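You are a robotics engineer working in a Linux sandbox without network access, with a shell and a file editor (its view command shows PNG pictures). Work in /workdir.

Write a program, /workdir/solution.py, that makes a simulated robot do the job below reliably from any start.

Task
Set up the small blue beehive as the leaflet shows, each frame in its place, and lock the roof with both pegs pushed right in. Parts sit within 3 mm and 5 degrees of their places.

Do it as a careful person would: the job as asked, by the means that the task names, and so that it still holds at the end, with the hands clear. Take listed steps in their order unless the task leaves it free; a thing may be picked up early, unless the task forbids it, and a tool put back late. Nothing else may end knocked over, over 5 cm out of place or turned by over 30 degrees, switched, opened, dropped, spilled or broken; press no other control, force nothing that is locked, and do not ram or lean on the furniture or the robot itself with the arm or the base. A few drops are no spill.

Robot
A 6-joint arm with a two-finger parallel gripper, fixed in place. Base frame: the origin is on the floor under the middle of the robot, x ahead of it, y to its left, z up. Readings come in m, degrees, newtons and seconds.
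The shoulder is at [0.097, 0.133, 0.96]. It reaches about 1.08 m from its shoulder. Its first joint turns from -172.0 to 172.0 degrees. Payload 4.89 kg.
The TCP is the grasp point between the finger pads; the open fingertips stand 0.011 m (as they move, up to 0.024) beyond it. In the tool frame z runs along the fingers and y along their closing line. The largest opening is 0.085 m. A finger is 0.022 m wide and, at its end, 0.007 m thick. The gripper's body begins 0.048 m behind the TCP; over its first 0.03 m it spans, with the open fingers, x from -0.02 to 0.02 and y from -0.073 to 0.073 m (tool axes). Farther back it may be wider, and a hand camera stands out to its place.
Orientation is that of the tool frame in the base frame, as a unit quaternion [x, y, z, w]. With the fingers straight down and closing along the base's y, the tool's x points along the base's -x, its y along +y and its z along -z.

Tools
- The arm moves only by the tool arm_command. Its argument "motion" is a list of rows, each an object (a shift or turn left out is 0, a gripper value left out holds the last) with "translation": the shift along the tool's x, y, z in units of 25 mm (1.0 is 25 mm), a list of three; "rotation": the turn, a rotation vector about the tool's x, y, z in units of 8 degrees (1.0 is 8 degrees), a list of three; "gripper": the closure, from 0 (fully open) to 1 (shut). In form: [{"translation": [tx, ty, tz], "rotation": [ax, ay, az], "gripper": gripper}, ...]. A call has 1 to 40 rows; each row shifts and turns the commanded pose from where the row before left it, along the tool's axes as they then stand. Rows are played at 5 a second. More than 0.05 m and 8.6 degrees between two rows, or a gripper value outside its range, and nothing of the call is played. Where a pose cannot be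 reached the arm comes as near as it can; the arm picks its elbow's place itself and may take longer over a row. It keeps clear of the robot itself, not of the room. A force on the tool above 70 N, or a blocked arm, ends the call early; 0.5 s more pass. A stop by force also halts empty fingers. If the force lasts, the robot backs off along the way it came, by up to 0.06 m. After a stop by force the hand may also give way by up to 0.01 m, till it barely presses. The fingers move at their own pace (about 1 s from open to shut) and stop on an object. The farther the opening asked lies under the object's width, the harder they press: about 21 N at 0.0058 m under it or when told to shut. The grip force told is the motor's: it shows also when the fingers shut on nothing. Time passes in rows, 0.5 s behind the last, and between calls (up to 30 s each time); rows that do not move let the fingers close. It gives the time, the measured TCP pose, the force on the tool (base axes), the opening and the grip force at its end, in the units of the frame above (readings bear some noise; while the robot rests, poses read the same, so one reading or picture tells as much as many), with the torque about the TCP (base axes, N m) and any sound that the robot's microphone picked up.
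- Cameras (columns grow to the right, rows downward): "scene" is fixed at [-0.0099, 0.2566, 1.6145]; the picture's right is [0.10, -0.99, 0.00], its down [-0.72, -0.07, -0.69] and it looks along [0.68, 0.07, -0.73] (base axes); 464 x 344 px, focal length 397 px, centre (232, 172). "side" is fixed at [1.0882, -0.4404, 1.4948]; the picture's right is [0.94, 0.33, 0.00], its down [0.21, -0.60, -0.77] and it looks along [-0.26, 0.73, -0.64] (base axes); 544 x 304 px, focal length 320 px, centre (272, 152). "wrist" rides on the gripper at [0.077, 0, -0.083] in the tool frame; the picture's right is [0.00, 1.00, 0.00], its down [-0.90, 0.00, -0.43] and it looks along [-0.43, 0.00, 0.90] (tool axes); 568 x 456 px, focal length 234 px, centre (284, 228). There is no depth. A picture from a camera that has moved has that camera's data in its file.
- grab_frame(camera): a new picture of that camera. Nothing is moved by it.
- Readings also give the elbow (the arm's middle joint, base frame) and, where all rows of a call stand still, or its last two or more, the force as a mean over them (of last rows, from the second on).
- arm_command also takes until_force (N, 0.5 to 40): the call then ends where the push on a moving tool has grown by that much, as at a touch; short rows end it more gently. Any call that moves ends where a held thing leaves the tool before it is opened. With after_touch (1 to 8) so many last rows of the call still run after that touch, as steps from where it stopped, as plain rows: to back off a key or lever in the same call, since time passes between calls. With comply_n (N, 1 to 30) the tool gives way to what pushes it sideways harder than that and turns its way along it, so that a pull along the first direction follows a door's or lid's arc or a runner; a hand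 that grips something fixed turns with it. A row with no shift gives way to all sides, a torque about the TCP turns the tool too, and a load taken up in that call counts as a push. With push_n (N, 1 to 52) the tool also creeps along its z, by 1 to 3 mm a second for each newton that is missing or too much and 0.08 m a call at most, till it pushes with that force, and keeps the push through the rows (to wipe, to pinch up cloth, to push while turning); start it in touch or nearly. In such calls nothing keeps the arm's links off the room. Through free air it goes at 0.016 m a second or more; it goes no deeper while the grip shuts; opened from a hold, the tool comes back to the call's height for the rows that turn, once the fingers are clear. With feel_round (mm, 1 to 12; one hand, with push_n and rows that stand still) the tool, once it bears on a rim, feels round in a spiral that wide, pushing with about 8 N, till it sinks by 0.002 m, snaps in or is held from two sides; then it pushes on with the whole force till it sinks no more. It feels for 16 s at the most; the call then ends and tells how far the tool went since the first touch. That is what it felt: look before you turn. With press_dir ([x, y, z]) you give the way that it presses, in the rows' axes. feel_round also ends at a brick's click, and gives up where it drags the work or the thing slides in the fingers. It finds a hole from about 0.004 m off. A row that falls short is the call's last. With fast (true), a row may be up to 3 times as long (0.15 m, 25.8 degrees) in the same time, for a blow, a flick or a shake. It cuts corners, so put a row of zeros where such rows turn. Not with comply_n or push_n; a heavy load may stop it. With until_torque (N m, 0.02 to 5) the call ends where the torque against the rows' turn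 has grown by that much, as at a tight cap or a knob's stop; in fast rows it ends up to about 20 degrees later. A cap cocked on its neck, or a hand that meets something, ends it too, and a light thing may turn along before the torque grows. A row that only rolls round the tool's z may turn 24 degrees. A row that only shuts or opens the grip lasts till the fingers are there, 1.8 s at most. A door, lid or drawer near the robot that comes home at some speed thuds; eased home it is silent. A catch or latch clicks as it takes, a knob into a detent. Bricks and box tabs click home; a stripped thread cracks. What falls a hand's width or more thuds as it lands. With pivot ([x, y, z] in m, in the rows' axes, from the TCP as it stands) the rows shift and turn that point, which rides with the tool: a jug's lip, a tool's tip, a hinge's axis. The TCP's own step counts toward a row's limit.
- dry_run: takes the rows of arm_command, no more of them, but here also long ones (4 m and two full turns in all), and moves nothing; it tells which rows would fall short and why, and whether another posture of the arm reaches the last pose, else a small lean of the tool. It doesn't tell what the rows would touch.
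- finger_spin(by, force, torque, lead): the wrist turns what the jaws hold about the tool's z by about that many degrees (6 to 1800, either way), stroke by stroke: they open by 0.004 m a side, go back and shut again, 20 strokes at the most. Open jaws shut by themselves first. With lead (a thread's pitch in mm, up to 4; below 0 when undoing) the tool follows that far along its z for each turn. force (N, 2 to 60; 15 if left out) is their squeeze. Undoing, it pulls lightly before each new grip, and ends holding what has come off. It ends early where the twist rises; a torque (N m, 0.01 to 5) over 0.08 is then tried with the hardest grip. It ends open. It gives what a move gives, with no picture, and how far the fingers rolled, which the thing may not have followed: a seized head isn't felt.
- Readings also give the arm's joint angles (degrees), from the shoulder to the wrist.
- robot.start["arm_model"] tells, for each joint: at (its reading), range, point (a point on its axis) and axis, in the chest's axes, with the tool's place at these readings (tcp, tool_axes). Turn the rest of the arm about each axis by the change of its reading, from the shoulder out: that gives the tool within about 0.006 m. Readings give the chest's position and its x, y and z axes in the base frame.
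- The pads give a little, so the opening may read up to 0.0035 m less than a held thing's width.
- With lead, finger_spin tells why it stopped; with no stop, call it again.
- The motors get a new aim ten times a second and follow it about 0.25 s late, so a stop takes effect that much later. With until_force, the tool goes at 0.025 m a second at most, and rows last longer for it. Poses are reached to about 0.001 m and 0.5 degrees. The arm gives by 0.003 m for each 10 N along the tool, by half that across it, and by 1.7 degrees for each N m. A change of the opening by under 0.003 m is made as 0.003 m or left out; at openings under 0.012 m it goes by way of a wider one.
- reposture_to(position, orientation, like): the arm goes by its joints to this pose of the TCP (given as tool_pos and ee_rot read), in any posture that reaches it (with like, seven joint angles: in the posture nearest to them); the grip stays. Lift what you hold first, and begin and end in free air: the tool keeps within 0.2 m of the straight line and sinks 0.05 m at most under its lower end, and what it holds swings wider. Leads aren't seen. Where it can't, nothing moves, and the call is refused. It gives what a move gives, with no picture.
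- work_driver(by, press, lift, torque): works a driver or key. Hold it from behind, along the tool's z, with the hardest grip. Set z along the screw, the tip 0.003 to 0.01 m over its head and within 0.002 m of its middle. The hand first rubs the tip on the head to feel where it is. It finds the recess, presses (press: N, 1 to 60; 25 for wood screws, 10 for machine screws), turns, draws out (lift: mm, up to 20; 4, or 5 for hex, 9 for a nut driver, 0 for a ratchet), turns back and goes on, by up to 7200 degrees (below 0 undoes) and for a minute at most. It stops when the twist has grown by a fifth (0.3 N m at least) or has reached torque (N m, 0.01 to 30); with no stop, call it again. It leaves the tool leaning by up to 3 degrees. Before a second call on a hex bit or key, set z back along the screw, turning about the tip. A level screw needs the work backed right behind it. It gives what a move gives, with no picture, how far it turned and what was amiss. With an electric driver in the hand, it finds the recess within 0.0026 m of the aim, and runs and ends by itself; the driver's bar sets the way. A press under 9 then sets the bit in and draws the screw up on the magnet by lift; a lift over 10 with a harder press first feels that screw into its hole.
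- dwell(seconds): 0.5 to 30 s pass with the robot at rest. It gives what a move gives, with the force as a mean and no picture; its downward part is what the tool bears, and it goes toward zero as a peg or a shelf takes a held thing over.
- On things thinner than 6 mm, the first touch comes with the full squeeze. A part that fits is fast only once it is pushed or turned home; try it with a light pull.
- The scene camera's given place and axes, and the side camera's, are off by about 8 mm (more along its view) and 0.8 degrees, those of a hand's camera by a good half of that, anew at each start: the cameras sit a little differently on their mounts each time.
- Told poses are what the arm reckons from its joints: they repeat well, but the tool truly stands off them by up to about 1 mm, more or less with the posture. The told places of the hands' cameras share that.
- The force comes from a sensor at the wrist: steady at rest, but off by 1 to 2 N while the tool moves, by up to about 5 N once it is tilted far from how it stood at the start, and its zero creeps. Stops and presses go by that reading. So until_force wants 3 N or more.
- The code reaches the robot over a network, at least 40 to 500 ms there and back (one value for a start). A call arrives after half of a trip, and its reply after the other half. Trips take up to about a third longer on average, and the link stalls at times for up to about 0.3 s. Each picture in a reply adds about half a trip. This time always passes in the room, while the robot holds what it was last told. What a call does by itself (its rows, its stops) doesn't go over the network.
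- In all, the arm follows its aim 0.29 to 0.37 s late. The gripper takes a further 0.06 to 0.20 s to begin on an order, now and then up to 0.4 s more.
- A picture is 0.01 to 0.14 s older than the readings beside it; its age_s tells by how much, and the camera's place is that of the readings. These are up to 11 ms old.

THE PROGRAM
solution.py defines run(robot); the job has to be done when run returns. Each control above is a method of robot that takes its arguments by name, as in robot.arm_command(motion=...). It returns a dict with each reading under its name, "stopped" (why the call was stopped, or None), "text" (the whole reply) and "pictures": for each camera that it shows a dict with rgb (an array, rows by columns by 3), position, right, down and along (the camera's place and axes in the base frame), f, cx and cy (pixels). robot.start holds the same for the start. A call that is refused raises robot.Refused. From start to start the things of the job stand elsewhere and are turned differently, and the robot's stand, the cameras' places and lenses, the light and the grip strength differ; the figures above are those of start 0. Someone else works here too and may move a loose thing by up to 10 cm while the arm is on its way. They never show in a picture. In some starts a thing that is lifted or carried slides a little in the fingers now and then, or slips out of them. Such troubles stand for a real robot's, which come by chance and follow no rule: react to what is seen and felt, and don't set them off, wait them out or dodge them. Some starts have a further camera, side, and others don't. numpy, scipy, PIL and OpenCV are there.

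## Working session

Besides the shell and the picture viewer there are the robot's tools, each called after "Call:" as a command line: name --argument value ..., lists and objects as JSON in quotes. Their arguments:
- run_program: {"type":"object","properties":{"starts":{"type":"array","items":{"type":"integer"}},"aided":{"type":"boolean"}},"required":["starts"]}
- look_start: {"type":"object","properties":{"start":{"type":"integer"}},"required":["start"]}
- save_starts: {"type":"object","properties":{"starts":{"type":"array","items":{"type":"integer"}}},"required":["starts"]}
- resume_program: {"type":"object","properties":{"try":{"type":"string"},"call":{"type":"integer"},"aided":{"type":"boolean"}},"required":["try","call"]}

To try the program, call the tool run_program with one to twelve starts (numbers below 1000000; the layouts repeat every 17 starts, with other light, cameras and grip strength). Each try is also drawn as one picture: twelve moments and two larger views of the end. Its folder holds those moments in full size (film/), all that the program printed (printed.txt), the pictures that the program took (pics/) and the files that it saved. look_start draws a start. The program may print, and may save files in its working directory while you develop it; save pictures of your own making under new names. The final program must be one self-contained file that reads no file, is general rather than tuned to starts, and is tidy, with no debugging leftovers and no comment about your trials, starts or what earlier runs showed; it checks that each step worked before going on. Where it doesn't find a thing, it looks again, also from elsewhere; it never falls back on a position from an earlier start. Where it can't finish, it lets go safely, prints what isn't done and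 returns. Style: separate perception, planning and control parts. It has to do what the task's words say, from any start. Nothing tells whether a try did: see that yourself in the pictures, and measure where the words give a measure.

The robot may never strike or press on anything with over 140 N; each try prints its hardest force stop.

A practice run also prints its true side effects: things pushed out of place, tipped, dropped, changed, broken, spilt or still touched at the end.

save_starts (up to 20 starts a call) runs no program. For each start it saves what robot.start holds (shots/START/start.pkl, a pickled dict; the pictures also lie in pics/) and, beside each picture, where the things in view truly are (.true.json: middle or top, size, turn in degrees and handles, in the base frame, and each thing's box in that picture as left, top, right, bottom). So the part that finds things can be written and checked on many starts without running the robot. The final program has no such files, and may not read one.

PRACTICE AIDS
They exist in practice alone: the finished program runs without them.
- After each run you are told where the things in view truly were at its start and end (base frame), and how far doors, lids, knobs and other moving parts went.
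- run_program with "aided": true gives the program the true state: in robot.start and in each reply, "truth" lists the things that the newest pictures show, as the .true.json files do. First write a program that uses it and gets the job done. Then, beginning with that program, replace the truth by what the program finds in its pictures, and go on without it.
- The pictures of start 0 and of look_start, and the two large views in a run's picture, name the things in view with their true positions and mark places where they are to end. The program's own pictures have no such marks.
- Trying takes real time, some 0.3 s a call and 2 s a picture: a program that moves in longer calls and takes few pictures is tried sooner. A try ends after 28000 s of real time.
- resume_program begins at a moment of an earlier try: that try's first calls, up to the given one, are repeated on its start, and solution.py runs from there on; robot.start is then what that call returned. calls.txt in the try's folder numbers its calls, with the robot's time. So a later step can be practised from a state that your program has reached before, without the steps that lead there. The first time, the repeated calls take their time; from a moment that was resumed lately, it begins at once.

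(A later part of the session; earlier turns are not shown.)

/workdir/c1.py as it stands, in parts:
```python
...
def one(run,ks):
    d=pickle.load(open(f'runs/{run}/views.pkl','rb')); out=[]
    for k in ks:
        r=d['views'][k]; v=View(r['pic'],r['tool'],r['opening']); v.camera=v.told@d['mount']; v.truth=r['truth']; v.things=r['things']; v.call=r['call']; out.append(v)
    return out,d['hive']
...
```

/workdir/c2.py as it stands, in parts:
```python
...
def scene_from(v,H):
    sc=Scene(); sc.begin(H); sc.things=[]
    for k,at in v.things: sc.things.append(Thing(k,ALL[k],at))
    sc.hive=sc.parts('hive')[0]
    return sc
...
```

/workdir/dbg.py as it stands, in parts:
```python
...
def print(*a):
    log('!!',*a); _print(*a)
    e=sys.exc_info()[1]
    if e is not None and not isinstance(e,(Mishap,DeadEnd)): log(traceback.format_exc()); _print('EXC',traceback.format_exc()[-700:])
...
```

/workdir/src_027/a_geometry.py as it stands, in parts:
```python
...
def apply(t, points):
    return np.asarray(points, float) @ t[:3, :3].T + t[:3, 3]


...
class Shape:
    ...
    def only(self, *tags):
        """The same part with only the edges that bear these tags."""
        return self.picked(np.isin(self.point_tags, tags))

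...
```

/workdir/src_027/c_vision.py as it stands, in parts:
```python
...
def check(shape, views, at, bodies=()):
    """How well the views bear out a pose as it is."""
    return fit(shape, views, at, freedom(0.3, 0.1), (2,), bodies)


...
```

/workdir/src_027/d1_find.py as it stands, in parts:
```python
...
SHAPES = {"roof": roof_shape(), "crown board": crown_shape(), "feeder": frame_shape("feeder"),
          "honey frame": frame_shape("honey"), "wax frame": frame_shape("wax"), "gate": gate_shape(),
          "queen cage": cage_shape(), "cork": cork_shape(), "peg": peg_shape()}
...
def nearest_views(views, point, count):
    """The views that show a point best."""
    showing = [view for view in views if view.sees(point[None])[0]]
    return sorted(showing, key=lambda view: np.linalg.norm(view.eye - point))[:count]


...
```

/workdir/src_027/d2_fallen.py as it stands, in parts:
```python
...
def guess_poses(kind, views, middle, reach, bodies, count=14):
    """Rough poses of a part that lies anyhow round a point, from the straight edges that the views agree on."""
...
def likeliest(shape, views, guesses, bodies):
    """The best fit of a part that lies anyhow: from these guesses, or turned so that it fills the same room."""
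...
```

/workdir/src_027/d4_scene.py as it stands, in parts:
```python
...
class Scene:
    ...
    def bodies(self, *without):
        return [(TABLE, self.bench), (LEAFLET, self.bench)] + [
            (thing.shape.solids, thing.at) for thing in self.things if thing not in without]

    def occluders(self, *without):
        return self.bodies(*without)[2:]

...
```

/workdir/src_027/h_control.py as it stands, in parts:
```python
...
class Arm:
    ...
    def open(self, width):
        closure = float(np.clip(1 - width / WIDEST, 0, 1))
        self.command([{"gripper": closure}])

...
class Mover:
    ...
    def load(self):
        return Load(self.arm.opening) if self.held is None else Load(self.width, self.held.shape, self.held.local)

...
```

```bash
cd /workdir && sed -n 300,560p src/i_job.py
```

```text
    def tool_for(self, step, local):
        """Where the tool is when the held part has this pose in the step's site."""
        return self.scene.site(step) @ local @ inverse(self.mover.held.local)

    def line_up(self, step, stop):
        """Holds the part at a stop before its place, by what the camera sees of both."""
        for _ in range(3):
            aim = self.tool_for(step, stop)
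            if gap(self.arm.aim, aim)[0] > 1 * MM and not self.mover.reach(aim, 8, 5 * MM):
                raise Mishap(f"the {step.kind} met something on its way")
            view = self.arm.look()
            self.gripped = self.scene.track_held(self.mover.held, view, self.gripped, self.wedged, self.mover.bumped)
            self.scout.track_site(step, [view])
            if gap(aim, self.tool_for(step, stop))[0] < 2 * MM:
                break

    def slide_in(self, step, ahead, aside, twisted):
        """One go at moving the part from the last stop into its place, nudged by so many millimetres off the true
        line. It goes on until it is felt to arrive, or as far as the fingers can. Tells whether it got there."""
        part, side, last_stop = self.mover.held, self.arm.at[:3, 1], self.tool_for(step, step.stops[-1])
        way = self.scene.site(step)[:3, :3] @ step.way
        early = self.handling.release_gap(self.tool_for(step, step.place), self.mover.width, way,
                                          self.scene.bodies(part))
        if early is None:
            early = self.handling.release_gap(self.tool_for(step, step.place), self.mover.width, way,
                                              self.scene.bodies(part), -0.7 * MM)
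        if early is None:
            raise Mishap(f"the {step.kind} has shifted too far in the fingers")
        middle, across = pose(part.middle), np.array([unit(np.cross(side, way)), side])
        spin = turn(way, np.degrees(twisted * 1.5 * MM / max(part.shape.radius, 0.05)))
        start = pose(MM * np.array([ahead, aside]) @ across) @ middle @ spin @ inverse(middle) @ last_stop
        self.mover.feel(start, 8, 3 * MM)
        self.arm.trim(start, across, 0.55 * MM)
        end = self.tool_for(step, step.before(early))
        depth = (end - self.arm.at)[:3, 3] @ way + (0 if early else 6 * MM)
        self.mover.feel(pose(depth * way) @ self.arm.aim, 6 if step.site == "roof" else 4, 1.5 * MM)
        if (end - self.arm.at)[:3, 3] @ way > SHORTFALL[step.site] * MM:
            self.mover.follow([line(self.arm.at, last_stop)])
            return False
        if early:
            self.arm.trim(end, across[1:], 0.4 * MM)
        return True

    def put_in(self, step):
        """Brings the held part into its place, as far as the fingers can go with it."""
        if not self.mover.travel(self.tool_for(step, step.stops[0])):
            raise Mishap(f"there is no way for the {step.kind}")
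        for stop in step.stops:
            self.line_up(step, stop)
            self.trail.append(self.arm.at)
        for number, nudge in enumerate(NUDGES):
            if number:
                self.line_up(step, step.stops[-1])
            if self.slide_in(step, *nudge):
                return
        raise Mishap(f"the {step.kind} does not go in")

    def let_go(self, step):
        """Lets go of the part where the step has brought it, and draws back. Gives the part if it sits in its place."""
        part, site = self.mover.release(), self.scene.parts(step.site)[0]
        part.at = site.at @ step.rest
        self.mover.back_off()
        views = [self.arm.look()]
        if step.site == "board":
            if not self.scene.track(part, views):
                self.scout.examine(part)
            return None
        part.attach(site)
        if part.kind == "roof":
            views += filter(None, [self.scout.view_front(part.at, 0.4)])
        if not self.scout.verify(part, step, views):
            part.attach(None)
            self.scout.examine(part)
            raise Mishap(f"the {part.kind} does not sit right")
        if part.kind == "roof" and check(ROOF_FRONT, views, part.at).support < 0.3:
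            part.attach(None)
            part.at = part.at @ turn(Z, 180)
            raise Mishap("the roof is on back to front")
        return part

    def move(self, part, step):
        """Takes a part towards a step's place, or without a step out of the way. Gives it once it sits in its place."""
        target = self.take(part, step)
        self.put_in(target)
        return self.let_go(target)

    def put_back(self):
        """Sets the held part down: on a free stretch of the board, or where it was taken from."""
        part, bodies = self.mover.held, self.scene.bodies(self.mover.held)
        while self.trail:
            self.mover.feel(self.trail.pop(), 15, 5 * MM)
        back = [set_down(part.kind, inverse(self.scene.parts("board")[0].at) @ self.origin)]
        spots = [(self.handling.placing(inverse(part.local), self.mover.width, spot, bodies), spot)
                 for _, spot in self.handling.spots(part)]
        spots = [spot for _, spot in sorted((pair for pair in spots if pair[0] is not None), key=lambda pair: pair[0])]
        for spot in back + spots if self.origin[2, 2] > 0.999 and part.kind != "gate" else spots + back:
            if self.mover.travel(self.tool_for(spot, spot.stops[0])):
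                self.put_in(spot)
                self.let_go(spot)
                return

    def empty_hand(self):
        """After a mishap: puts back what is still held, and looks for what has slipped out."""
        try:
            if self.mover.holds():
                self.handling.failed.append(self.origin @ inverse(self.gripped))
                self.put_back()
        except Mishap as mishap:
            print(f"while putting it back: {mishap}")
        if self.mover.holds():
            self.arm.feel(shift(z=-self.arm.at[2, 3] + self.scene.bench[2, 3]) @ self.arm.at, 4, 4 * MM)
        if self.mover.held is not None:
            part = self.mover.release()
            self.scene.things.remove(part)
            self.mover.back_off()
            self.scout.lose(part)

    def push_home(self, step):
        """Pushes a peg right in with the shut fingers. Tells whether it was felt to be in."""
        def tool(distance):
            return self.scene.parts("roof")[0].at @ step.before(distance) @ PEG_PUSH.tool

        self.arm.shut()
        if not self.mover.travel(tool(25 * MM)):
            raise Mishap("there is no way to the peg")
        self.scout.track_site(step, [self.arm.look()])
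        self.mover.feel(tool(-3 * MM), 4, 1.5 * MM)
        short = (tool(0) - self.arm.at)[:3, 3] @ self.scene.parts("roof")[0].at[:3, 1]
        self.mover.follow([line(self.arm.at, tool(25 * MM))])
        return short < 2.5 * MM


# ======================================================================================
# The job: the leaflet's steps in their order
# ======================================================================================

MOST_MISHAPS, MOST_GOES = 7, 14
COVERS = {"crown board": FRAMES, "roof": ("crown board", "cork", "queen cage")}
# Besides mishaps, these are what views that show too little to work with can raise.
SETBACKS = (Mishap, ValueError, LookupError, cv2.error)


class Job:
    def __init__(self, robot):
        planner, self.scene = Planner(robot.start), Scene()
        self.mover = Mover(Arm(robot, planner.bracket), planner, self.scene)
        self.scout = Scout(self.mover, robot.start)
        self.fitter = Fitter(self.mover, self.scout)
        self.steps, self.locked = leaflet(), False
        self.goes, self.mishaps = collections.Counter(), collections.Counter()

    def steps_of(self, *kinds):
        return [step for step in self.steps if step.kind in kinds]

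    def choose(self, step):
        """The loose part for a step. Of two alike, it is the one that has given less trouble, else the nearer one."""
        self.scout.search(step.kind, self.scene.hive.middle, (35, -35))
        if step.kind in self.scene.missing():
            raise DeadEnd(f"the {step.kind} was not found")
        return min((part for part in self.scene.loose() if part.kind == step.kind),
                   key=lambda part: self.fitter.handling.failures(pose(part.middle), 60 * MM, 181)
                   + np.linalg.norm(part.middle - self.scene.hive.middle))

    def found_in_place(self, step):
        """A loose part that has come to sit in the step's place already, or None."""
        site = self.scene.parts(step.site)[0]
        for part in self.scene.loose():
            if part.kind == step.kind and step.met_by(inverse(site.at) @ part.at):
                part.attach(site)
                return part
        return None

    def recheck(self, steps, views):
        """Makes sure that the parts of these steps still sit in their places; else they are to be done again."""
        for step in steps:
            if self.scout.displaced(step, views):
                part, step.part = step.part, None
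                part.attach(None)
                self.scout.examine(part)
                step.part = self.found_in_place(step)
        if any(step.part is None for step in steps):
            raise Mishap("an earlier part has left its place")

    def carry_out(self, step):
        """One go at a step. Before the crown board or the roof covers other parts, those are checked once more."""
        if step.kind in COVERS:
            self.recheck(self.steps_of(*COVERS[step.kind]), self.scout.check_hive())
        elif self.mishaps[step.name] > 1 and step.site == "hive":
            self.scout.check_hive()
        part = self.choose(step)
        if part.kind == "roof":
            self.scout.orient_roof(part)
        step.part = self.found_in_place(step)
        if step.part is not None:
            return
        if blocker := self.fitter.handling.blocker(part, step):
            self.fitter.move(blocker, None)
        else:
            step.part = self.fitter.move(part, step)

    def lock(self):
        """Pushes both pegs right in, and looks at the finished hive once more."""
        pegs = self.steps_of("peg")
        for step in pegs:
            if not any(self.fitter.push_home(step) for _ in range(3)):
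                raise Mishap(f"{step.name}: it does not go right in")
        roof = self.scene.parts("roof")[0]
        views = list(filter(None, [self.mover.visit(apply(roof.at, (0, -75 * MM, 0)), 0.25, 0, 25)]))
        self.recheck(pegs, views)
        self.locked = True

    def next_task(self):
        """The name of what is to be done next, and the call that has a go at it."""
        if not self.scene.parts("board"):
            return "taking stock", self.scout.survey
        for step in self.steps:
            if step.part is None:
                return step.name, functools.partial(self.carry_out, step)
        return "pegs pushed right in", self.lock

    def work(self):
        while not self.locked:
            name, task = self.next_task()
            self.goes[name] += 1
            if self.goes[name] > MOST_GOES or self.mishaps[name] > MOST_MISHAPS:
                raise DeadEnd(f"too many tries at: {name}")
            try:
                self.fitter.empty_hand()
                task()
            except SETBACKS as setback:
                print(f"{name}: {setback}")
                self.mishaps[name] += 1

    def run(self):
        try:
            self.work()
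            print("the hive is set up and locked")
        except DeadEnd as trouble:
            undone = [step.name for step in self.steps if step.part is None]
            print(f"gave up ({trouble}); not done: {', '.join([*undone, 'pegs pushed right in'])}")
        with contextlib.suppress(*SETBACKS):
            self.fitter.empty_hand()
            if self.scene.hive is not None:
                self.mover.visit(self.scene.hive.middle, 0.4, lean=10)


def run(robot):
    Job(robot).run()
```

```bash
cd /workdir && for f in w8.py w9.py w4.py w2.py mk.py w6.py c1.py c2.py dev.py; do echo "#### $f"; cat $f; done
```

```text
#### w8.py
from c2 import *
def case(run,k,kind,near=None):
    vs,H=one(run,[k]); sc=scene_from(vs[0],H); pl=planner_of(run)
    for t in sc.things:
        if t.kind in FRAMES and abs(apply(inverse(H),t.middle)[2]-0.0675)<0.002 and abs(apply(inverse(H),t.middle)[0])<0.08: t.attach(sc.hive)
    t=min([t for t in sc.loose() if t.kind==kind],key=lambda t:np.linalg.norm(t.middle-apply(H,MM*np.array(near))))
    return vs[0],H,sc,pl,t
def best(pl,sc,t,at,H,sways=(0,),n=4):
    out=[]; bodies=sc.bodies(t)
    for sym in symmetries(t.kind):
        for g in swayed(moving_grips(t.kind),sways):
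            tool=at@sym@g.tool
            if tool[2,2]<STEEP and pl.links(tool) is not None: out.append((pl.free(tool,Load(g.width+0.006),bodies),tool,g))
    out.sort(key=lambda o:-o[0])
    for f,tool,g in out[:n]:
        L=inverse(H)@tool
        print('   %.1f'%(f*1000),'w%.0f'%(g.width*1000),(apply(L,(0,0,fingertip(g.width)))*1000).round(),L[:3,2],[(x.kind,round(float(1000*q),1)) for x in sc.things if x is not t and (q:=pl.free(tool,Load(g.width+0.006),[(x.shape.solids,x.at)]))<0.002])
CASES={'3':('031_start3',77,'feeder',(-186,35,43)),'9':('031_start9',26,'honey frame',(-71,0,76)),'9b':('031_start9',38,'honey frame',(-71,0,76)),'11':('031_start11',79,'wax frame',(-164,29,8))}
if __name__=='__main__':
  for name,c in CASES.items():
    v,H,sc,pl,t=case(*c); print(name,inverse(H)@t.at); print([o for o in v.truth if np.linalg.norm(np.array(o['centre'])-t.middle)<0.02])
    best(pl,sc,t,t.at,H); best(pl,sc,t,t.at,H,SWAYS[1])
    if name=='11':
        for d in ((18,0),(18,6)):
            at=pose(H[:3,:2]@d*MM)@t.at; print(d); best(pl,sc,t,at,H); best(pl,sc,t,at,H,SWAYS[1])
#### w9.py
from c2 import *
import re
L=open('runs/031_start2/log.txt').read().split('\n'); i=max(k for k,l in enumerate(L) if l.startswith('DROP')); print('\n'.join(l[:150] for l in L[i:i+12]))
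vs,H=one('031_start2',range(51,56)); sc=scene_from(vs[0],H); kind='honey frame'; shape=SHAPES[kind]
print([(t.kind,(apply(inverse(H),t.middle)*1000).round()) for t in sc.things if t.kind in FRAMES])
mid=apply(H,(-0.15,0.03,0.05))
g=guess_poses(kind,vs,mid,0.25,sc.bodies())
for at in g[:8]:
    f=fit(shape,vs,at,ANYHOW,(5,4,3,2,1.5,1.5),sc.occluders()); print((apply(inverse(H)@f.at,shape.middle)*1000).round(),round(f.support,2),f.count,overlaps(shape,f.at,sc.occluders(),3*MM))
b=likeliest(shape,vs,g,sc.occluders()); print(b.support,b.count,apply(inverse(H)@b.at,shape.middle),frame_kind(vs,b.at,sc.occluders()))
tile([crop(v,np.array((0.583,0.538,0.853)),70,3,[(shape,b.at)],sc.occluders()) for v in vs],'v/a.png',3)
#### w4.py
from w2 import *
def tm(f,*a):
    t=time.time(); r=f(*a); print('  ',f.__name__,'%.1fs'%(time.time()-t)); return r
def dplan(r,H): return r and (r[1].name,r[1].place[2,:3].round(2),'w',r[0].grip.width,'tool z',)
vs,H,sc=s121(); t=Thing('wax frame',SHAPES['wax frame'],pickle.load(open('w3.pkl','rb'))); sc.things.append(t)
h=Handling(Planner(pickle.load(open('shots/121/start.pkl','rb'))),sc); step=leaflet()[4]
r=tm(h.plan_drag,t); print(r and (inverse(H)@r[0],H[:3,:3].T@r[1]*1000))
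t.at=pose(r[1])@t.at
print([len(h.movings(t,t.at,s)) for s in SWAYS])
print(dplan(tm(h.plan,t,step),H)); r=tm(h.plan_aside,t); print(dplan(r,H))
#### w2.py
from rp import *
import os
def prep(run,xy,opening):
    vs,room,start=replay(run,opening)
    f=f'cache_{run}.pkl'
    if not os.path.exists(f):
        for v in vs[:16]: v.opening=0.0853
        sc,mount,found=stock(vs,hive_from(*xy))
        pickle.dump((sc.bench,mount,[(t.kind,t.at) for t in sc.things]),open(f,'wb'))
    H,mount,things=pickle.load(open(f,'rb'))
    for v in vs: v.camera=v.told@mount
    return vs,H,things
class V: pass
def state(things,H,placed):
    V.things=[t for t in things if 'frame' not in t[0] and t[0] not in('gate','feeder')]+[(k,H@shift(0.036*(s-3),0,0.11)) for k,s in placed]+[('gate',H@shift(0,-0.072,0.012))]
    sc=scene_from(V,H)
    for t in sc.things:
        if 'frame' in t.kind or t.kind=='gate': t.attach(sc.hive)
    return sc
def s123():
    vs,H,things=prep('027_start123',(0.731,0.399),lambda k:0.026 if k>15 else 0.0853)
    sc=state(things,H,[('honey frame',1),('honey frame',4),('wax frame',2),('wax frame',3)])
    return vs,H,sc
def s121():
    vs,H,things=prep('027_start121',(0.695,0.363),lambda k:0.026 if k>15 else 0.0853)
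    sc=state(things,H,[('honey frame',1),('honey frame',4),('wax frame',2)])
    sc.things+=[Thing(k,SHAPES[k],at) for k,at in things if k=='feeder']
    return vs,H,sc
if __name__=='__main__':
    vs,H,sc=s123(); shape=SHAPES['feeder']
    views=vs[59:64]; t=sc.stray('feeder',views,apply(H,(0,0,0.05))); print(t and (inverse(H)@t.at))
    sc.things.append(t); print(sc.refit(t,vs[59:67])); print(inverse(H)@t.at, apply(inverse(H),t.middle)*1000)
    print(sc.refit(t,vs[67:70])); print(inverse(H)@t.at, apply(inverse(H),t.middle)*1000)
    tile([crop(vs[k],t.middle,75,3,[(shape,t.at)],sc.occluders(t)) for k in (60,62,64,65,66,67)],'v/a.png',3)
    pl=planner_of('027_start123'); h=Handling(pl,sc); step=leaflet()[5]
    for sways in SWAYS: print(len(h.movings(t,t.at,sways)))
    print(h.plan(t,step),h.plan_aside(t))
#### mk.py
"""dev: build a solution.py that resumes with a given scene:  make(run, scene, body)"""
import pickle,base64,numpy as np,re
from dev import source
def make(run,sc,mount,placed,body):
    st=pickle.load(open(f"shots/{run.split('start')[1]}/start.pkl",'rb'))
    st={k:v for k,v in st.items() if k!='pictures'}|{'pictures':{'wrist':{k:v for k,v in st['pictures']['wrist'].items() if k!='rgb'}}}
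    def plain(o):
        if isinstance(o,dict): return {k:plain(v) for k,v in o.items()}
        if isinstance(o,(list,tuple,np.ndarray)): return [plain(v) for v in o]
        return o.item() if isinstance(o,np.generic) else o
    data=plain(dict(start=st,bench=sc.bench,mount=mount,things=[(t.kind,t.at,t.base is not None) for t in sc.things],placed=placed))
    s=source('abcdefghi')+open('dbg.py').read()+f'\nDATA={data!r}\n'+'''
def run(robot):
    global JOB
    spy=Spy(robot); spy.start=DATA['start']; JOB=job=Job(spy); arm=job.mover.arm
    arm.note(robot.start); arm.aim=arm.at; arm.mount=np.array(DATA['mount']); sc=job.scene; sc.begin(np.array(DATA['bench'])); sc.things=[]
    ALL=dict(SHAPES,hive=HIVE,board=BOARD,rack=RACK,holder=HOLDER)
    sc.things=[Thing(k,ALL[k],np.array(at)) for k,at,b in DATA['things']]; sc.hive=sc.parts('hive')[0]
    for t,(k,at,b) in zip(sc.things,DATA['things']):
        if b: t.attach(sc.hive)
    for n in DATA['placed']:
        st=job.steps[n]; st.part=min(sc.parts(st.kind),key=lambda t:np.linalg.norm((t.at-sc.hive.at@st.place)[:3,3]))
    try: trial(job,arm,job.mover,job.scout,job.fitter,sc,sc.bench)
    except Exception: _print(traceback.format_exc()[-1200:])
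    open('log.txt','w').write('\\n'.join(LOG)+'\\n')
    pickle.dump(dict(views=VIEWS,hive=JOB.scene.bench,mount=JOB.mover.arm.mount),open('views.pkl','wb'))
def trial(job,arm,mover,scout,fitter,sc,H):
'''+body
    compile(s,'solution.py','exec'); open('solution.py','w').write(s)
#### w6.py
from w2 import *
from mk import make
vs,H,sc=s121(); t=Thing('wax frame',SHAPES['wax frame'],pickle.load(open('w3.pkl','rb'))); sc.things.append(t)
mount=pickle.load(open('cache_027_start121.pkl','rb'))[1]
make('027_start121',sc,mount,[0,1,2,3],'''
    job.steps=job.steps[:6]; job.lock=lambda: setattr(job,'locked',True)
    job.run()
''')
#### c1.py
from d0 import *
def one(run,ks):
    d=pickle.load(open(f'runs/{run}/views.pkl','rb')); out=[]
    for k in ks:
        r=d['views'][k]; v=View(r['pic'],r['tool'],r['opening']); v.camera=v.told@d['mount']; v.truth=r['truth']; v.things=r['things']; v.call=r['call']; out.append(v)
    return out,d['hive']
if __name__=='__main__':
    vs,H=one('014_start0',[87,89,90])
    ims=[crop(v,apply(H,(x,-0.08,0.086)),50,4) for v,x in zip(vs,(0.054,0.054,0.0))]
    vs,H=one('014_start9',[77,78,79])
    ims+=[crop(v,apply(H,(0.022,0.258,0.08)),100,2) for v in vs]
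    tile(ims,'v/a.png',3)
#### c2.py
from c1 import *
def scene_from(v,H):
    sc=Scene(); sc.begin(H); sc.things=[]
    for k,at in v.things: sc.things.append(Thing(k,ALL[k],at))
    sc.hive=sc.parts('hive')[0]
    return sc
def planner_of(run):
    import re
    k=int(re.search(r'start(\d+)',run).group(1))
    return Planner(pickle.load(open(f'shots/{k%17}/start.pkl','rb')))
if __name__=='__main__':
    vs,H=one('018_start33',[77]); v=vs[0]; sc=scene_from(v,H); pl=planner_of('018_start33')
    for d in (0,10,20,25,40,70):
        tool=v.tool@shift(z=d*MM)
        print(d,[(t.kind,round(1000*pl.free(tool,Load(0.03),[(t.shape.solids,t.at)]),1)) for t in sc.things if pl.free(tool,Load(0.03),[(t.shape.solids,t.at)])<0.029], apply(inverse(H),tool[:3,3])*1000, (inverse(H)@tool)[:3,2],(inverse(H)@tool)[:3,0])
    ims=[v.rgb]
    vs,H=one('018_start32',[90]); v=vs[0]
    ims.append(overlay(v,[(SHAPES['peg'],at) for k,at in v.things if k=='peg'],1))
    tile(ims,'v/a.png',2)
#### dev.py
import glob,os,json,pickle
from PIL import Image
def source(parts='abcdef'):
    return "\n\n".join(open(f).read() for f in sorted(glob.glob('/workdir/src/*.py')) if os.path.basename(f)[0] in parts)
def loadpic(path):
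    import numpy as np
    p=json.load(open(path[:-4]+'.json'))
    for k in ('position','right','down','along'): p[k]=np.array(p[k])
    p['rgb']=np.array(Image.open(path).convert('RGB')); return p
def save(a,name,s=1):
    import cv2
    Image.fromarray(cv2.resize(a,None,fx=s,fy=s,interpolation=cv2.INTER_CUBIC) if s!=1 else a).save(name)
```

```bash
cd /workdir && cat src/c_vision.py | sed -n 1,315p
```

```text
# ======================================================================================
# Perception: pictures, and shapes fitted to their edges
# ======================================================================================

DIRECTIONS = 12


class View:
    """One picture with its camera. A hand camera's view also knows the tool's pose and opening."""

    def __init__(self, picture, tool=None, opening=None):
        self.rgb = np.ascontiguousarray(picture["rgb"][..., :3]).astype(np.uint8)
        self.height, self.width = self.rgb.shape[:2]
        self.focal = float(picture["f"])
        self.centre = np.array([picture["cx"], picture["cy"]], float) - 0.5
        self.told = self.camera = camera_pose(picture)
        self.tool, self.opening = tool, opening
        red, green, blue = np.moveaxis(self.rgb.astype(np.float32), 2, 0)
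        channels = np.dstack([(red + green + blue) / 3, 1.1 * (red - green), 0.9 * ((red + green) / 2 - blue)])
        self.signal = cv2.GaussianBlur(channels, (0, 0), 0.7)
        self.edge_maps = {}

    @property
    def eye(self):
        return self.camera[:3, 3]

    def project(self, points):
        """Pixels of points in the base frame, and whether each lies inside the picture."""
        local = apply(inverse(self.camera), points)
        pixels = self.centre + self.focal * local[..., :2] / np.maximum(local[..., 2:], 1e-3)
        inside = ((local[..., 2] > 0.01) & (pixels >= 3).all(-1)
                  & (pixels[..., 0] <= self.width - 4) & (pixels[..., 1] <= self.height - 4))
        return pixels, inside

    def rays(self, pixels):
        flat = (np.asarray(pixels, float) - self.centre) / self.focal
        return unit(np.concatenate([flat, np.ones_like(flat[..., :1])], -1) @ self.camera[:3, :3].T)

    def on_level(self, pixels, height):
        """Where the rays through these pixels meet a level plane."""
        rays = self.rays(pixels)
        return self.eye + rays * ((height - self.eye[2]) / np.minimum(rays[..., 2:], -1e-3))

    def open_sight(self):
        """A picture that is 1 where the room shows, and 0 at its own border and where the hand is in the way."""
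        mask = np.zeros((self.height, self.width), np.uint8)
        mask[3:-3, 3:-3] = 1
        for solid in hand_solids(round(self.opening / MM)) if self.tool is not None else ():
            cv2.fillConvexPoly(mask, cv2.convexHull(np.rint(self.project(apply(self.tool, solid.corners))[0])
                                                    .astype(np.int32)), 0)
        return cv2.erode(mask, np.ones((7, 7), np.uint8)).astype(np.float32)

    def balance(self, gains):
        """Takes a colour cast out of the picture, with a factor for each of its channels."""
        self.rgb = np.clip(np.rint(self.rgb * gains), 0, 255).astype(np.uint8)

    @property
    def colours(self):
        return Colours(cv2.blur(self.rgb, (3, 3)), self.open_sight > 0)

    def sees(self, points, bodies=()):
        """Which points are in the picture, with neither the hand nor one of the bodies before them."""
        seen = self.project(points)[1]
        if self.tool is not None:
            seen[seen] = ~hidden(self.eye, points[seen], [(hand_solids(round(self.opening / MM)), self.tool)], 1 * MM)
        seen[seen] = ~hidden(self.eye, points[seen], bodies)
        return seen

    def values_at(self, image, points, bodies):
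        """The values that an image of this view has at those of the points that show in it."""
        return sample(image.astype(np.float32), self.project(points[self.sees(points, bodies)])[0])

    def edge_map(self, slack):
        if slack not in self.edge_maps:
            self.edge_maps[slack] = edge_layers(edge_field(self.signal), slack)
        return self.edge_maps[slack]


def edge_field(signal):
    """The edges in a picture as complex numbers: the size tells how clear one is, the angle is twice its normal's.

    Only thin, well aligned edges count, so that wood grain and soft shadows do not.
    """
    fine = signal - cv2.GaussianBlur(signal, (0, 0), 3.0)
    dx, dy = cv2.Sobel(fine, -1, 1, 0, scale=0.25), cv2.Sobel(fine, -1, 0, 1, scale=0.25)
    real, imaginary = (cv2.GaussianBlur(cv2.transform(part, np.ones((1, 3))), (0, 0), 1.0)
                       for part in (dx * dx - dy * dy, 2 * dx * dy))
    energy = np.hypot(real, imaginary)
    floor = 2.0 * np.sqrt(np.median(energy[::3, ::3])) + 0.02 * cv2.blur(signal[..., 0], (5, 5)) + 0.5
    return (real + 1j * imaginary) / (energy + floor ** 2)


def edge_layers(field, slack):
    """For each of a fan of directions, how clear an edge of that direction runs within some pixels of each pixel."""
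    clear = np.abs(field) + 1e-6
    disc = cv2.getStructuringElement(cv2.MORPH_ELLIPSE, (2 * slack + 1, 2 * slack + 1))
    layers = []
    for angle in np.arange(DIRECTIONS) * 2 * np.pi / DIRECTIONS:
        aligned = 0.5 + (field.real * float(np.cos(angle)) + field.imag * float(np.sin(angle))) / (2 * clear)
        layer = (255 * clear * np.square(np.square(aligned))).astype(np.uint8)
        layers.append(cv2.GaussianBlur(cv2.dilate(layer, disc), (0, 0), 0.5 + 0.5 * slack) if slack else layer)
    return np.stack(layers)


def layer_of(normals):
    return np.rint(np.arctan2(normals[:, 1], normals[:, 0]) * DIRECTIONS / np.pi).astype(int) % DIRECTIONS


def sample(image, pixels):
    """The image's values at these pixels, interpolated."""
    flat = np.asarray(pixels, np.float32).reshape(-1, 2)
    padded = np.zeros((-(-max(len(flat), 1) // 512) * 512, 2), np.float32)
    padded[:len(flat)] = flat
    values = cv2.remap(image, padded.reshape(-1, 512, 2), None, cv2.INTER_LINEAR, borderMode=cv2.BORDER_REPLICATE)
    return values.reshape(len(padded), -1)[:len(flat)].reshape(np.shape(pixels)[:-1] + image.shape[2:])


def edge_points(view, shape, at, bodies=()):
    """The shape's edge points that the view shows: their numbers, pixels and normals in the picture."""
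    index = np.flatnonzero(shape.facing(apply(inverse(at), view.eye)))
    index = index[view.sees(apply(at, shape.points[index]), [(shape.solids, at), *bodies])]
    pixels = view.project(apply(at, shape.points[index]))[0]
    ahead = view.project(apply(at, shape.points[index] + 0.2 * MM * shape.tangents[index]))[0]
    along = unit(ahead - pixels)
    return index, pixels, np.column_stack([-along[:, 1], along[:, 0]])


def crowded(pixels, normals, edges):
    """Points that have another edge running so close beside them that the two would blur into one."""
    out = np.zeros(len(pixels), bool)
    if len(pixels) > 1:
        i, j = cKDTree(pixels).query_pairs(4.0, output_type="ndarray").T
        between = np.abs(np.einsum("ij,ij->i", pixels[i] - pixels[j], normals[i]))
        close = ((edges[i] != edges[j]) & (np.abs(np.einsum("ij,ij->i", normals[i], normals[j])) > 0.95)
                 & (between > 0.6) & (between < 2.5))
        out[i[close]] = out[j[close]] = True
    return out


def nearest_edges(view, pixels, normals, edges, reach):
    """For each point, how far along its normal the picture's edge lies, and how clear that edge is (0 to 1)."""
    steps = np.arange(-np.ceil(reach) - 1.5, np.ceil(reach) + 1.75, 0.5)
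    along = np.column_stack([normals[:, 1], -normals[:, 0]])
    across = pixels[:, None] + steps[None, :, None] * normals[:, None]
    profile = sum(sample(view.signal, across + side * along[:, None]) for side in (-1.0, 0.0, 1.0)) / 3
    slope = profile[:, 4:] - profile[:, :-4]
    pooled, count = slope.copy(), np.ones(len(pixels))
    joined = (edges[1:] == edges[:-1]) & (np.linalg.norm(np.diff(pixels, axis=0), axis=1) < 12)
    pooled[1:][joined] += slope[:-1][joined]
    pooled[:-1][joined] += slope[1:][joined]
    count[1:] += joined
    count[:-1] += joined
    strength = np.linalg.norm(pooled, axis=2) / count[:, None]
    before, here, after = strength[:, :-2], strength[:, 1:-1], strength[:, 2:]
    offsets = steps[3:-3] + 0.25 * (before - after) / np.minimum(before - 2 * here + after, -1e-6)
    floor = 4.0 + 0.04 * profile[:, :, 0].mean(1, keepdims=True)
    clear = here ** 2 / (here ** 2 + floor ** 2)
    peaks = (here >= before) & (here > after)
    merit = np.where(peaks, clear * np.sqrt(here) * np.exp(-0.5 * (offsets / (0.7 * reach)) ** 2), 0.0)
    best = (np.arange(len(pixels)), merit.argmax(1))
    found = merit[best] > 0
    return np.where(found, offsets[best], 0.0), np.where(found, clear[best], 0.0)


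def motion_terms(view, points, normals):
    """How the points (base frame) move along their normals in the picture, per metre of shift in the base frame."""
    local = apply(inverse(view.camera), points)
    scale = view.focal / local[:, 2:]
    inward = -np.einsum("ij,ij->i", normals, local[:, :2])[:, None] / local[:, 2:]
    return scale * np.hstack([normals, inward]) @ view.camera[:3, :3].T


def twist_terms(frame, points, terms):
    """The same for a twist of the points in the given frame's own axes."""
    local_terms = terms @ frame[:3, :3]
    return np.hstack([local_terms, np.cross(apply(inverse(frame), points), local_terms)])


def freedom(shifts, turns):
    """How far a pose may be off along (mm) and about (degrees) its own three axes."""
    return np.concatenate([MM * np.broadcast_to(shifts, 3), np.radians(np.broadcast_to(turns, 3))]) + 1e-7


STANDING = freedom((30, 30, 0.4), (0.1, 0.1, 20))


class Fit:
    """A fitted pose. Support is the share of the edge points in view that found their edge."""

    def __init__(self, at, support=0.0, count=0):
        self.at, self.support, self.count = at, support, count
        self.evidence = (support - 0.5) * count

    def good(self, support=0.5, count=20):
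        return bool(self.support >= support and self.count >= count)


def measure_edges(view, shape, at, bodies, reach):
    """The shape's edge points in a view, how they move in it, and for each one a row of three figures: by how many
    pixels it misses the picture's edge, how clear that edge is, and its share in a fit. None if too few are in view."""
    index, pixels, normals = edge_points(view, shape, at, bodies)
    if len(index) < 3:
        return None
    edges, points = shape.edges[index], apply(at, shape.points[index])
    share = np.where(crowded(pixels, normals, edges), 0.2, 1.0) / np.sqrt(np.bincount(edges)[edges])
    figures = np.column_stack([*nearest_edges(view, pixels, normals, edges, reach), share])
    return points, motion_terms(view, points, normals), figures


def robust_step(rows, misses, weights, state, spreads, reach):
    """The change of a state that best undoes the misses, ever less swayed by outliers, and the misses that are left.

    The state is drawn towards zero, each of its values according to its spread.
    """
    left = misses
    for scale in np.geomspace(reach, max(0.3 * reach, 0.45), 4):
        weight = weights / (1 + (left / scale) ** 2) ** 2 / 0.4 ** 2
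        normal = rows.T @ (rows * weight[:, None]) + np.diag(spreads ** -2.0)
        step = np.linalg.solve(normal, rows.T @ (weight * misses) - state / spreads ** 2)
        left = misses - rows @ step
    return step, left


def fit(shape, views, at, free=STANDING, reaches=(4, 3, 2, 1.5, 1.5), bodies=(), frame=None):
    """Moves the shape until its edges lie on those in the views, looking so many pixels far in each round.

    `free` tells how far it may move in the axes of `frame` (if not given, a level frame at its middle).
    """
    frame = pose(apply(at, shape.middle)) if frame is None else frame
    in_frame, moved, result = inverse(frame) @ at, np.eye(4), Fit(at)
    for reach in reaches:
        measured = list(filter(None, (measure_edges(view, shape, result.at, bodies, reach) for view in views)))
        if not measured:
            break
        points, terms, figures = map(np.vstack, zip(*measured))
        misses, clear, share = figures.T
        step, left = robust_step(twist_terms(frame @ moved, points, terms), misses, clear * share,
                                 untwist(moved), free, reach)
        moved = moved @ twist(step)
        result = Fit(frame @ moved @ in_frame, support_of(clear, left), len(left))
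    return result


def support_of(clear, misses):
    return float(np.mean((clear > 0.4) & (np.abs(misses) < 1.0)))


def check(shape, views, at, bodies=()):
    """How well the views bear out a pose as it is."""
    return fit(shape, views, at, freedom(0.3, 0.1), (2,), bodies)


def stands_out(shape, views, at, bodies):
    """Whether the views bear out those edges of a part that lie clear of other things. A gap between two has none."""
    return check(shape.picked(room_at(apply(at, shape.points), bodies) > 2.5 * MM), views, at, bodies).good(0.45)


def edge_scores(shape, views, at, offsets, slack, bodies=(), most=160):
    """How well the shape's edges, as seen at one pose, match the views when moved to each of many poses near it."""
    total, count = np.zeros(len(offsets)), 0
    for view in views:
        index, _, normals = edge_points(view, shape, at, bodies)
        if len(index) < 8:
            continue
        keep = np.linspace(0, len(index) - 1, min(most, len(index))).astype(int)
        layer = layer_of(normals[keep])
        moved = inverse(view.camera) @ at @ offsets
        local = np.einsum("kij,nj->kni", moved[:, :3, :3], shape.points[index[keep]]) + moved[:, None, :3, 3]
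        pixels = np.rint(view.centre + view.focal * local[..., :2] / np.maximum(local[..., 2:], 1e-3)).astype(int)
        values = view.edge_map(slack)[layer, np.clip(pixels[..., 1], 0, view.height - 1),
                                      np.clip(pixels[..., 0], 0, view.width - 1)]
        total += values.mean(1) * len(index) / 255
        count += len(index)
    return total / max(count, 1)


def offset_grid(xs=(0,), ys=(0,), zs=(0,), turns=(0,), axis=Z):
    """All poses made of these shifts (mm) and turns (degrees) about one axis."""
    shifts = MM * np.array(list(itertools.product(xs, ys, zs)), float)
    grid = np.repeat(np.array([turn(axis, angle) for angle in turns]), len(shifts), 0)
    grid[:, :3, 3] = np.tile(shifts, (len(turns), 1))
    return grid


def span(limit, step):
    return step * np.arange(-int(limit / step), int(limit / step) + 1)


def best_fit(shape, views, at, frame, grid, slack, free, bodies=(), tries=3):
    """Tries the shape at each move of a grid, given in a frame's axes, fits the best matches and keeps the best."""
    in_frame = inverse(frame) @ at
    offsets = inverse(in_frame) @ grid @ in_frame
    scores = edge_scores(shape, views, at, offsets, slack, bodies)
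    pixel = min(np.linalg.norm(view.eye - apply(at, shape.middle)) / view.focal for view in views)
    marks = shape.points[::max(1, len(shape.points) // 12)]
    places = np.einsum("kij,nj->kni", offsets[:, :3, :3], marks) + offsets[:, None, :3, 3]
    fits = []
    while len(fits) < tries and scores.max() >= 0:
        best = scores.argmax()
        fits.append(fit(shape, views, at @ offsets[best], free, (slack + 2.5, 3, 2, 1.5, 1.5), bodies,
                        frame @ grid[best]))
        scores[np.linalg.norm(places - places[best], axis=2).max(1) < (2 * slack + 2) * pixel] = -1
    return max(fits, key=lambda found: found.support)


def settle(shape, views, at, shift_mm, turn_degrees, free=STANDING, bodies=(), tries=3):
    """Searches round the rough pose of a part that rests on something level, and fits it there."""
    frame = pose(apply(at, shape.middle))
    pixel = min(np.linalg.norm(view.eye - frame[:3, 3]) / view.focal for view in views) / MM
    step = max(1.5 * pixel, shift_mm / 10)
    radius = np.linalg.norm((apply(at, shape.points) - frame[:3, 3])[:, :2], axis=1).max() / MM
    turn_step = min(8.0, max(np.degrees(1.5 * step / radius), turn_degrees / 10))
    grid = offset_grid(span(shift_mm, step), span(shift_mm, step), turns=span(turn_degrees, turn_step))
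    return best_fit(shape, views, at, frame, grid, int(np.clip(round(0.5 * step / pixel), 1, 4)), free, bodies, tries)
```

```bash
cd /workdir && python w9.py 2>&1 | tail -30
```

```text
DROP honey frame row 15 of 30 w 0.0
!! honey frame in slot 4: the honey frame slipped out
   recover held=honey frame holds=False part [-167.   37.  186.]
   stray honey frame v[51, 52, 53, 54, 55] near [-167.   37.] None
   stray honey frame v[56, 57, 58, 59, 60] near [-220.   90.] None
   gone wax frame v56 0.28/210
   track wax frame v[56, 57, 58, 59, 60] False d=[0.0 0.0 0.0 0.0 0.0 0.0] 0.36/826 0.39/552 0.31/612 0.36/698 0.36/1012
   stray honey frame v[56, 57, 58, 59, 60] near [-220.   90.] None
   stray wax frame v[56, 57, 58, 59, 60] near [-220.   90.] [-203.   29.  101.] tilt 37
   refit wax frame v[56, 57, 58, 59, 60, 61, 62, 63] True d=[-0.1 -0.1 0.1 0.0 -0.1 0.1] 0.88/1527 0.88/1527 0.54/1679 0.54/1679 0.88/1527 0.88/1527 0
   stray honey frame v[64, 65, 66, 67, 68] near [ 0. 90.] None
   stray honey frame v[69, 70, 71, 72, 73] near [-220. -140.] None
[('feeder', array([-275.,   30.,   55.])), ('wax frame', array([-183.,   30.,   55.])), ('wax frame', array([-367.,   30.,   55.])), ('honey frame', array([-72.,   0.,  68.]))]
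[-204.   29.  101.] 0.92 1024 False
[-204.   29.  101.] 0.92 1024 False
[-204.   29.  101.] 0.92 1024 False
[-204.   29.  101.] 0.92 1024 False
[-203.   28.  101.] 0.74 1034 False
[-204.   29.  101.] 0.8 1033 False
[-204.   29.  101.] 0.92 1024 False
[-204.    9.   85.] 0.63 943 False
0.921875 1024 [-0.2   0.03  0.1 ] wax frame
```

View /workdir/v/a.png

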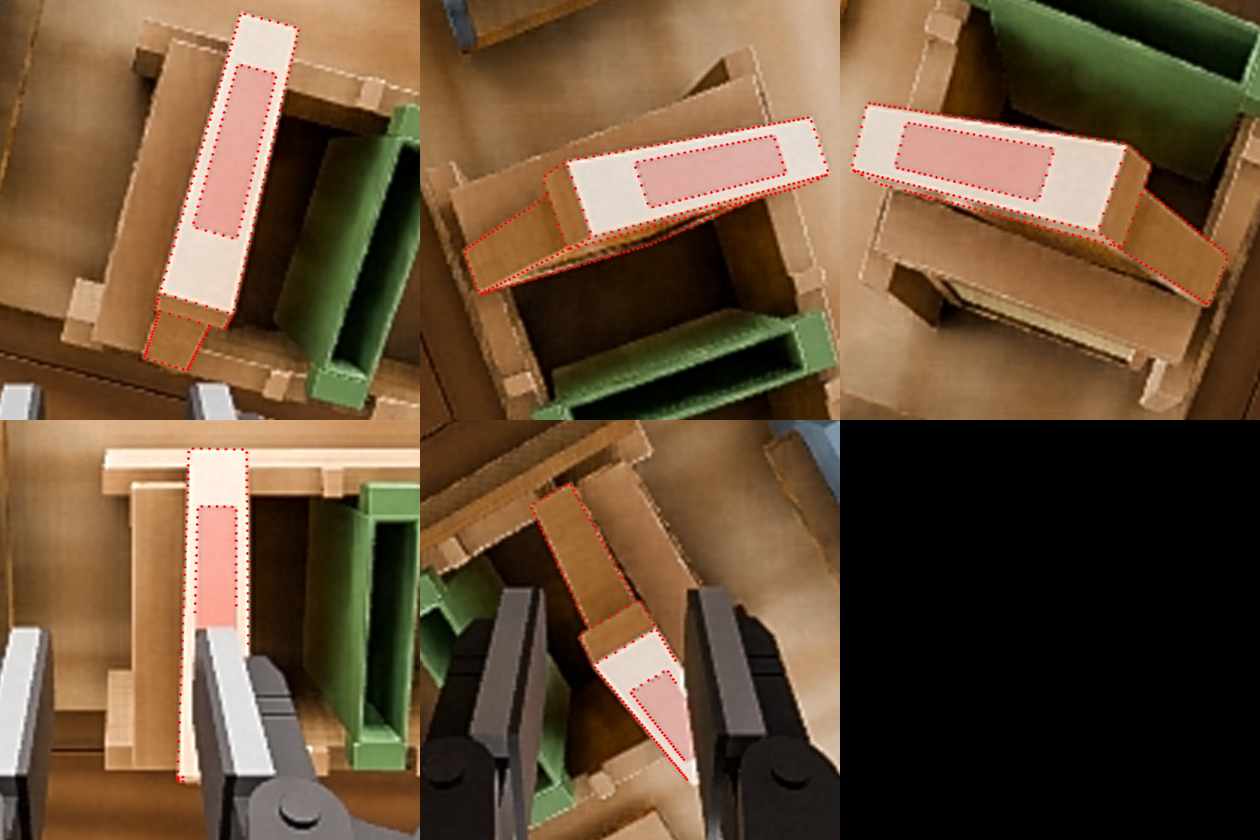

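```bash
cd /workdir && cat > x1.py <<'E'
from c2 import *
M=SHAPES["honey frame"].only("mark")
import glob
res={'honey frame':[],'wax frame':[]}
for run in sorted(glob.glob('runs/031_start*'))[:12]:
    run=run[5:]
    d=pickle.load(open(f'runs/{run}/views.pkl','rb'))
    ks=list(range(7,17)); vs,H=one(run,ks); sc=scene_from(vs[-1],H)
    for t in sc.things:
        if t.kind in res:
            f=check(M,nearest_views(vs,t.middle,4),t.at,[(SHAPES['wax frame'].solids,t.at)]+sc.occluders(t)); res[t.kind].append((round(f.support,2),f.count))
for k in res: print(k,sorted(res[k]))
vs,H=one('031_start2',range(51,56)); sc=scene_from(vs[0],H); kind='honey frame'; shape=SHAPES[kind]
mid=apply(H,(-0.15,0.03,0.05))
b=likeliest(shape,vs,guess_poses(kind,vs,mid,0.25,sc.bodies()),sc.occluders())
f=check(M,vs,b.at,[(SHAPES['wax frame'].solids,b.at)]+sc.occluders()); print(f.support,f.count)
E
python x1.py
```

```text
honey frame [(0.89, 198), (0.91, 224), (0.99, 192), (1.0, 168), (1.0, 168), (1.0, 191), (1.0, 192), (1.0, 192), (1.0, 193), (1.0, 194), (1.0, 196), (1.0, 197), (1.0, 202), (1.0, 213), (1.0, 219), (1.0, 219), (1.0, 224), (1.0, 224), (1.0, 224), (1.0, 224), (1.0, 224), (1.0, 224), (1.0, 224), (1.0, 224)]
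wax frame [(0.0, 206), (0.0, 214), (0.0, 215), (0.0, 215), (0.0, 216), (0.0, 218), (0.0, 218), (0.0, 219), (0.0, 219), (0.0, 219), (0.0, 219), (0.0, 219), (0.0, 220), (0.0, 220), (0.0, 221), (0.0, 224), (0.0, 224), (0.0, 224), (0.0, 224), (0.0, 224), (0.0, 224), (0.0, 224), (0.0, 224), (0.0, 224)]
1.0 232
```

```bash
cd /workdir && python w8.py 2>&1 | cut -c1-220
```

```text
3 [[ 0.14 -0.06 -0.99 -0.23]
 [-0.59  0.79 -0.13  0.03]
 [ 0.79  0.61  0.08  0.05]
 [ 0.    0.    0.    1.  ]]
[{'name': 'frame feeder', 'centre': [0.459, 0.461, 0.794], 'size': [0.022, 0.12, 0.085], 'yaw': -120.0, 'tilt': 85, 'foot_top_z': [0.745, 0.844]}]
   -3.1 w12 [-225.   73.   81.] [-0.01 -0.47 -0.88] [('rack', -3.1)]
   -3.4 w12 [-225.   75.   81.] [-0.03 -0.31 -0.95] [('rack', -3.4)]
   -3.6 w12 [-225.   73.   81.] [-0.01 -0.47 -0.88] [('rack', -3.6)]
   -3.9 w12 [-225.   75.   81.] [-0.03 -0.31 -0.95] [('rack', -3.9)]
   -2.7 w13 [-224.   73.   81.] [ 0.1  -0.45 -0.89] [('rack', -2.7)]
   -2.9 w13 [-224.   73.   81.] [ 0.1  -0.45 -0.89] [('rack', -2.9)]
   -2.9 w13 [-226.   73.   81.] [-0.11 -0.48 -0.87] [('rack', -2.9)]
   -3.2 w14 [-224.   73.   81.] [ 0.2  -0.43 -0.88] [('rack', -3.2)]
9 [[-1.    0.04 -0.01 -0.07]
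 [-0.04 -1.   -0.    0.  ]
 [-0.01 -0.    1.    0.12]
 [ 0.    0.    0.    1.  ]]
[{'name': 'red-marked honey frame', 'centre': [0.657, 0.496, 0.827], 'size': [0.022, 0.12, 0.085], 'yaw': -43.0, 'tilt': 0, 'foot_top_z': [0.785, 0.87]}]
   -2.4 w22 [-72.   1. 112.] [ 0.01  0.18 -0.98] [('hive', -2.4)]
   -3.1 w22 [-72.  -1. 112.] [ 0.02 -0.17 -0.99] [('hive', -3.1)]
   -3.2 w22 [-72.   0. 110.] [ 0.01  0.   -1.  ] [('hive', -3.2)]
   -3.2 w22 [-72.   0. 110.] [ 0.01  0.   -1.  ] [('hive', -3.2)]
   -1.1 w24 [-73.  -1. 112.] [-0.19 -0.18 -0.97] [('hive', -1.1)]
   -1.1 w24 [-73.   1. 112.] [-0.2   0.16 -0.97] [('hive', -1.1)]
   -1.4 w24 [-73.   0. 110.] [-0.19 -0.01 -0.98] [('hive', -1.4)]
   -1.4 w24 [-73.   0. 110.] [-0.19 -0.01 -0.98] [('hive', -1.4)]
9b [[-1.    0.03 -0.02 -0.07]
 [-0.03 -1.    0.07  0.  ]
 [-0.02  0.07  1.    0.11]
 [ 0.    0.    0.    1.  ]]
[{'name': 'red-marked honey frame', 'centre': [0.656, 0.494, 0.824], 'size': [0.022, 0.12, 0.085], 'yaw': -43.0, 'tilt': 4, 'foot_top_z': [0.777, 0.87]}]
   -2.4 w22 [-71.   1. 108.] [ 0.02  0.11 -0.99] [('hive', -2.4)]
   -3.2 w22 [-70.  -1. 108.] [ 0.03 -0.24 -0.97] [('hive', -3.2)]
   -4.3 w22 [-70.  -0. 106.] [ 0.02 -0.07 -1.  ] [('hive', -4.3)]
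   -4.4 w22 [-69. -33. 104.] [ 0.03 -0.48 -0.88] [('hive', -4.4)]
   -1.0 w24 [-70. -42. 108.] [-0.21  0.5  -0.84] [('hive', -1.0)]
   -1.3 w24 [-70. -43. 107.] [-0.2   0.35 -0.92] [('hive', -1.3)]
   -1.6 w24 [-70. -44. 105.] [-0.19  0.18 -0.96] [('hive', -1.6)]
   -2.0 w24 [-70. -41. 110.] [-0.21  0.64 -0.74] [('hive', -2.0)]
11 [[-0.02 -0.01  1.   -0.12]
 [-0.04 -1.   -0.01  0.03]
 [ 1.   -0.04  0.02  0.01]
 [ 0.    0.    0.    1.  ]]
[{'name': 'pale wax frame', 'centre': [0.54, 0.651, 0.762], 'size': [0.022, 0.12, 0.085], 'yaw': -46.0, 'tilt': 88, 'foot_top_z': [0.75, 0.774]}]
   -9.5 w12 [-126.   89.    5.] [ 0.02 -0.05 -1.  ] [('hive', -8.6), ('rack', -9.5), ('honey frame', -4.9)]
   -9.8 w12 [-127.  -34.    6.] [ 0.02  0.6  -0.8 ] [('hive', -9.8), ('board', 0.1), ('honey frame', 0.8)]
   -9.8 w12 [-127.  -32.    8.] [ 0.02  0.73 -0.68] [('hive', -9.8), ('board', 0.2), ('crown board', 0.6)]
   -9.9 w12 [-127.  -34.    4.] [ 0.02  0.46 -0.89] [('hive', -9.9), ('board', 0.0), ('rack', 0.7), ('honey frame', -1.1)]
   -6.7 w14 [-125.  -32.    8.] [ 0.23  0.72 -0.66] [('hive', -4.7), ('board', -5.2), ('crown board', -6.7)]
   -8.3 w14 [-125.  -34.    6.] [ 0.23  0.59 -0.77] [('hive', -8.3), ('board', -2.6), ('rack', -0.0)]
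   -8.4 w13 [-126.  -32.    8.] [ 0.13  0.73 -0.67] [('hive', -8.4), ('board', -1.0), ('crown board', -6.9)]
   -8.8 w14 [-125.  -34.    5.] [ 0.23  0.45 -0.86] [('hive', -8.8), ('board', -3.0), ('rack', -4.0)]
(18, 0)
   -9.9 w12 [-109.  -32.    8.] [ 0.02  0.73 -0.68] [('hive', -9.9), ('board', 0.1)]
   -10.0 w12 [-109.  -34.    6.] [ 0.02  0.6  -0.8 ] [('hive', -10.0), ('board', 0.1), ('honey frame', -3.6)]
   -10.5 w12 [-108.   89.    5.] [ 0.02 -0.05 -1.  ] [('hive', -10.5), ('rack', -2.6), ('honey frame', -4.9)]
   -17.4 w12 [-109.  -34.    4.] [ 0.02  0.46 -0.89] [('hive', -17.4), ('board', -0.0), ('honey frame', -9.5)]
   -9.5 w14 [-110.  -34.    6.] [-0.19  0.59 -0.78] [('hive', -9.5), ('board', -1.9), ('honey frame', -8.2), ('wax frame', -2.8)]
   -9.6 w13 [-109.  -32.    8.] [-0.08  0.73 -0.68] [('hive', -9.6), ('board', -0.3), ('honey frame', -2.3)]
   -9.7 w14 [-110.  -34.    6.] [-0.19  0.59 -0.78] [('hive', -9.7), ('board', -1.9), ('honey frame', -8.2), ('wax frame', -3.0)]
   -9.7 w14 [-107.  -34.    5.] [ 0.23  0.45 -0.86] [('hive', -9.7), ('board', -3.0), ('rack', -0.1), ('honey frame', -3.3)]
(18, 6)
   -9.6 w12 [-108.   95.    5.] [ 0.02 -0.05 -1.  ] [('hive', -9.6), ('rack', -2.5), ('honey frame', -4.9)]
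   -9.9 w12 [-109.  -26.    8.] [ 0.02  0.73 -0.68] [('hive', -9.9), ('board', 0.1), ('honey frame', -3.4)]
   -10.0 w12 [-109.  -28.    6.] [ 0.02  0.6  -0.8 ] [('hive', -10.0), ('board', 0.1), ('honey frame', -9.5)]
   -22.8 w12 [-109.  -28.    4.] [ 0.02  0.46 -0.89] [('hive', -22.8), ('board', -0.0), ('honey frame', -10.7)]
   -7.9 w13 [-107.   95.    6.] [ 0.13 -0.05 -0.99] [('hive', -7.9), ('rack', -7.2), ('honey frame', -0.8)]
   -8.2 w14 [-107.   95.    6.] [ 0.23 -0.05 -0.97] [('hive', -6.1), ('rack', -8.2)]
   -9.1 w13 [-108.   95.    5.] [-0.08 -0.05 -1.  ] [('hive', -9.1), ('honey frame', -8.5)]
   -9.4 w13 [-108.  -26.    8.] [ 0.13  0.73 -0.67] [('hive', -9.4), ('board', -1.0), ('honey frame', -0.9)]
```

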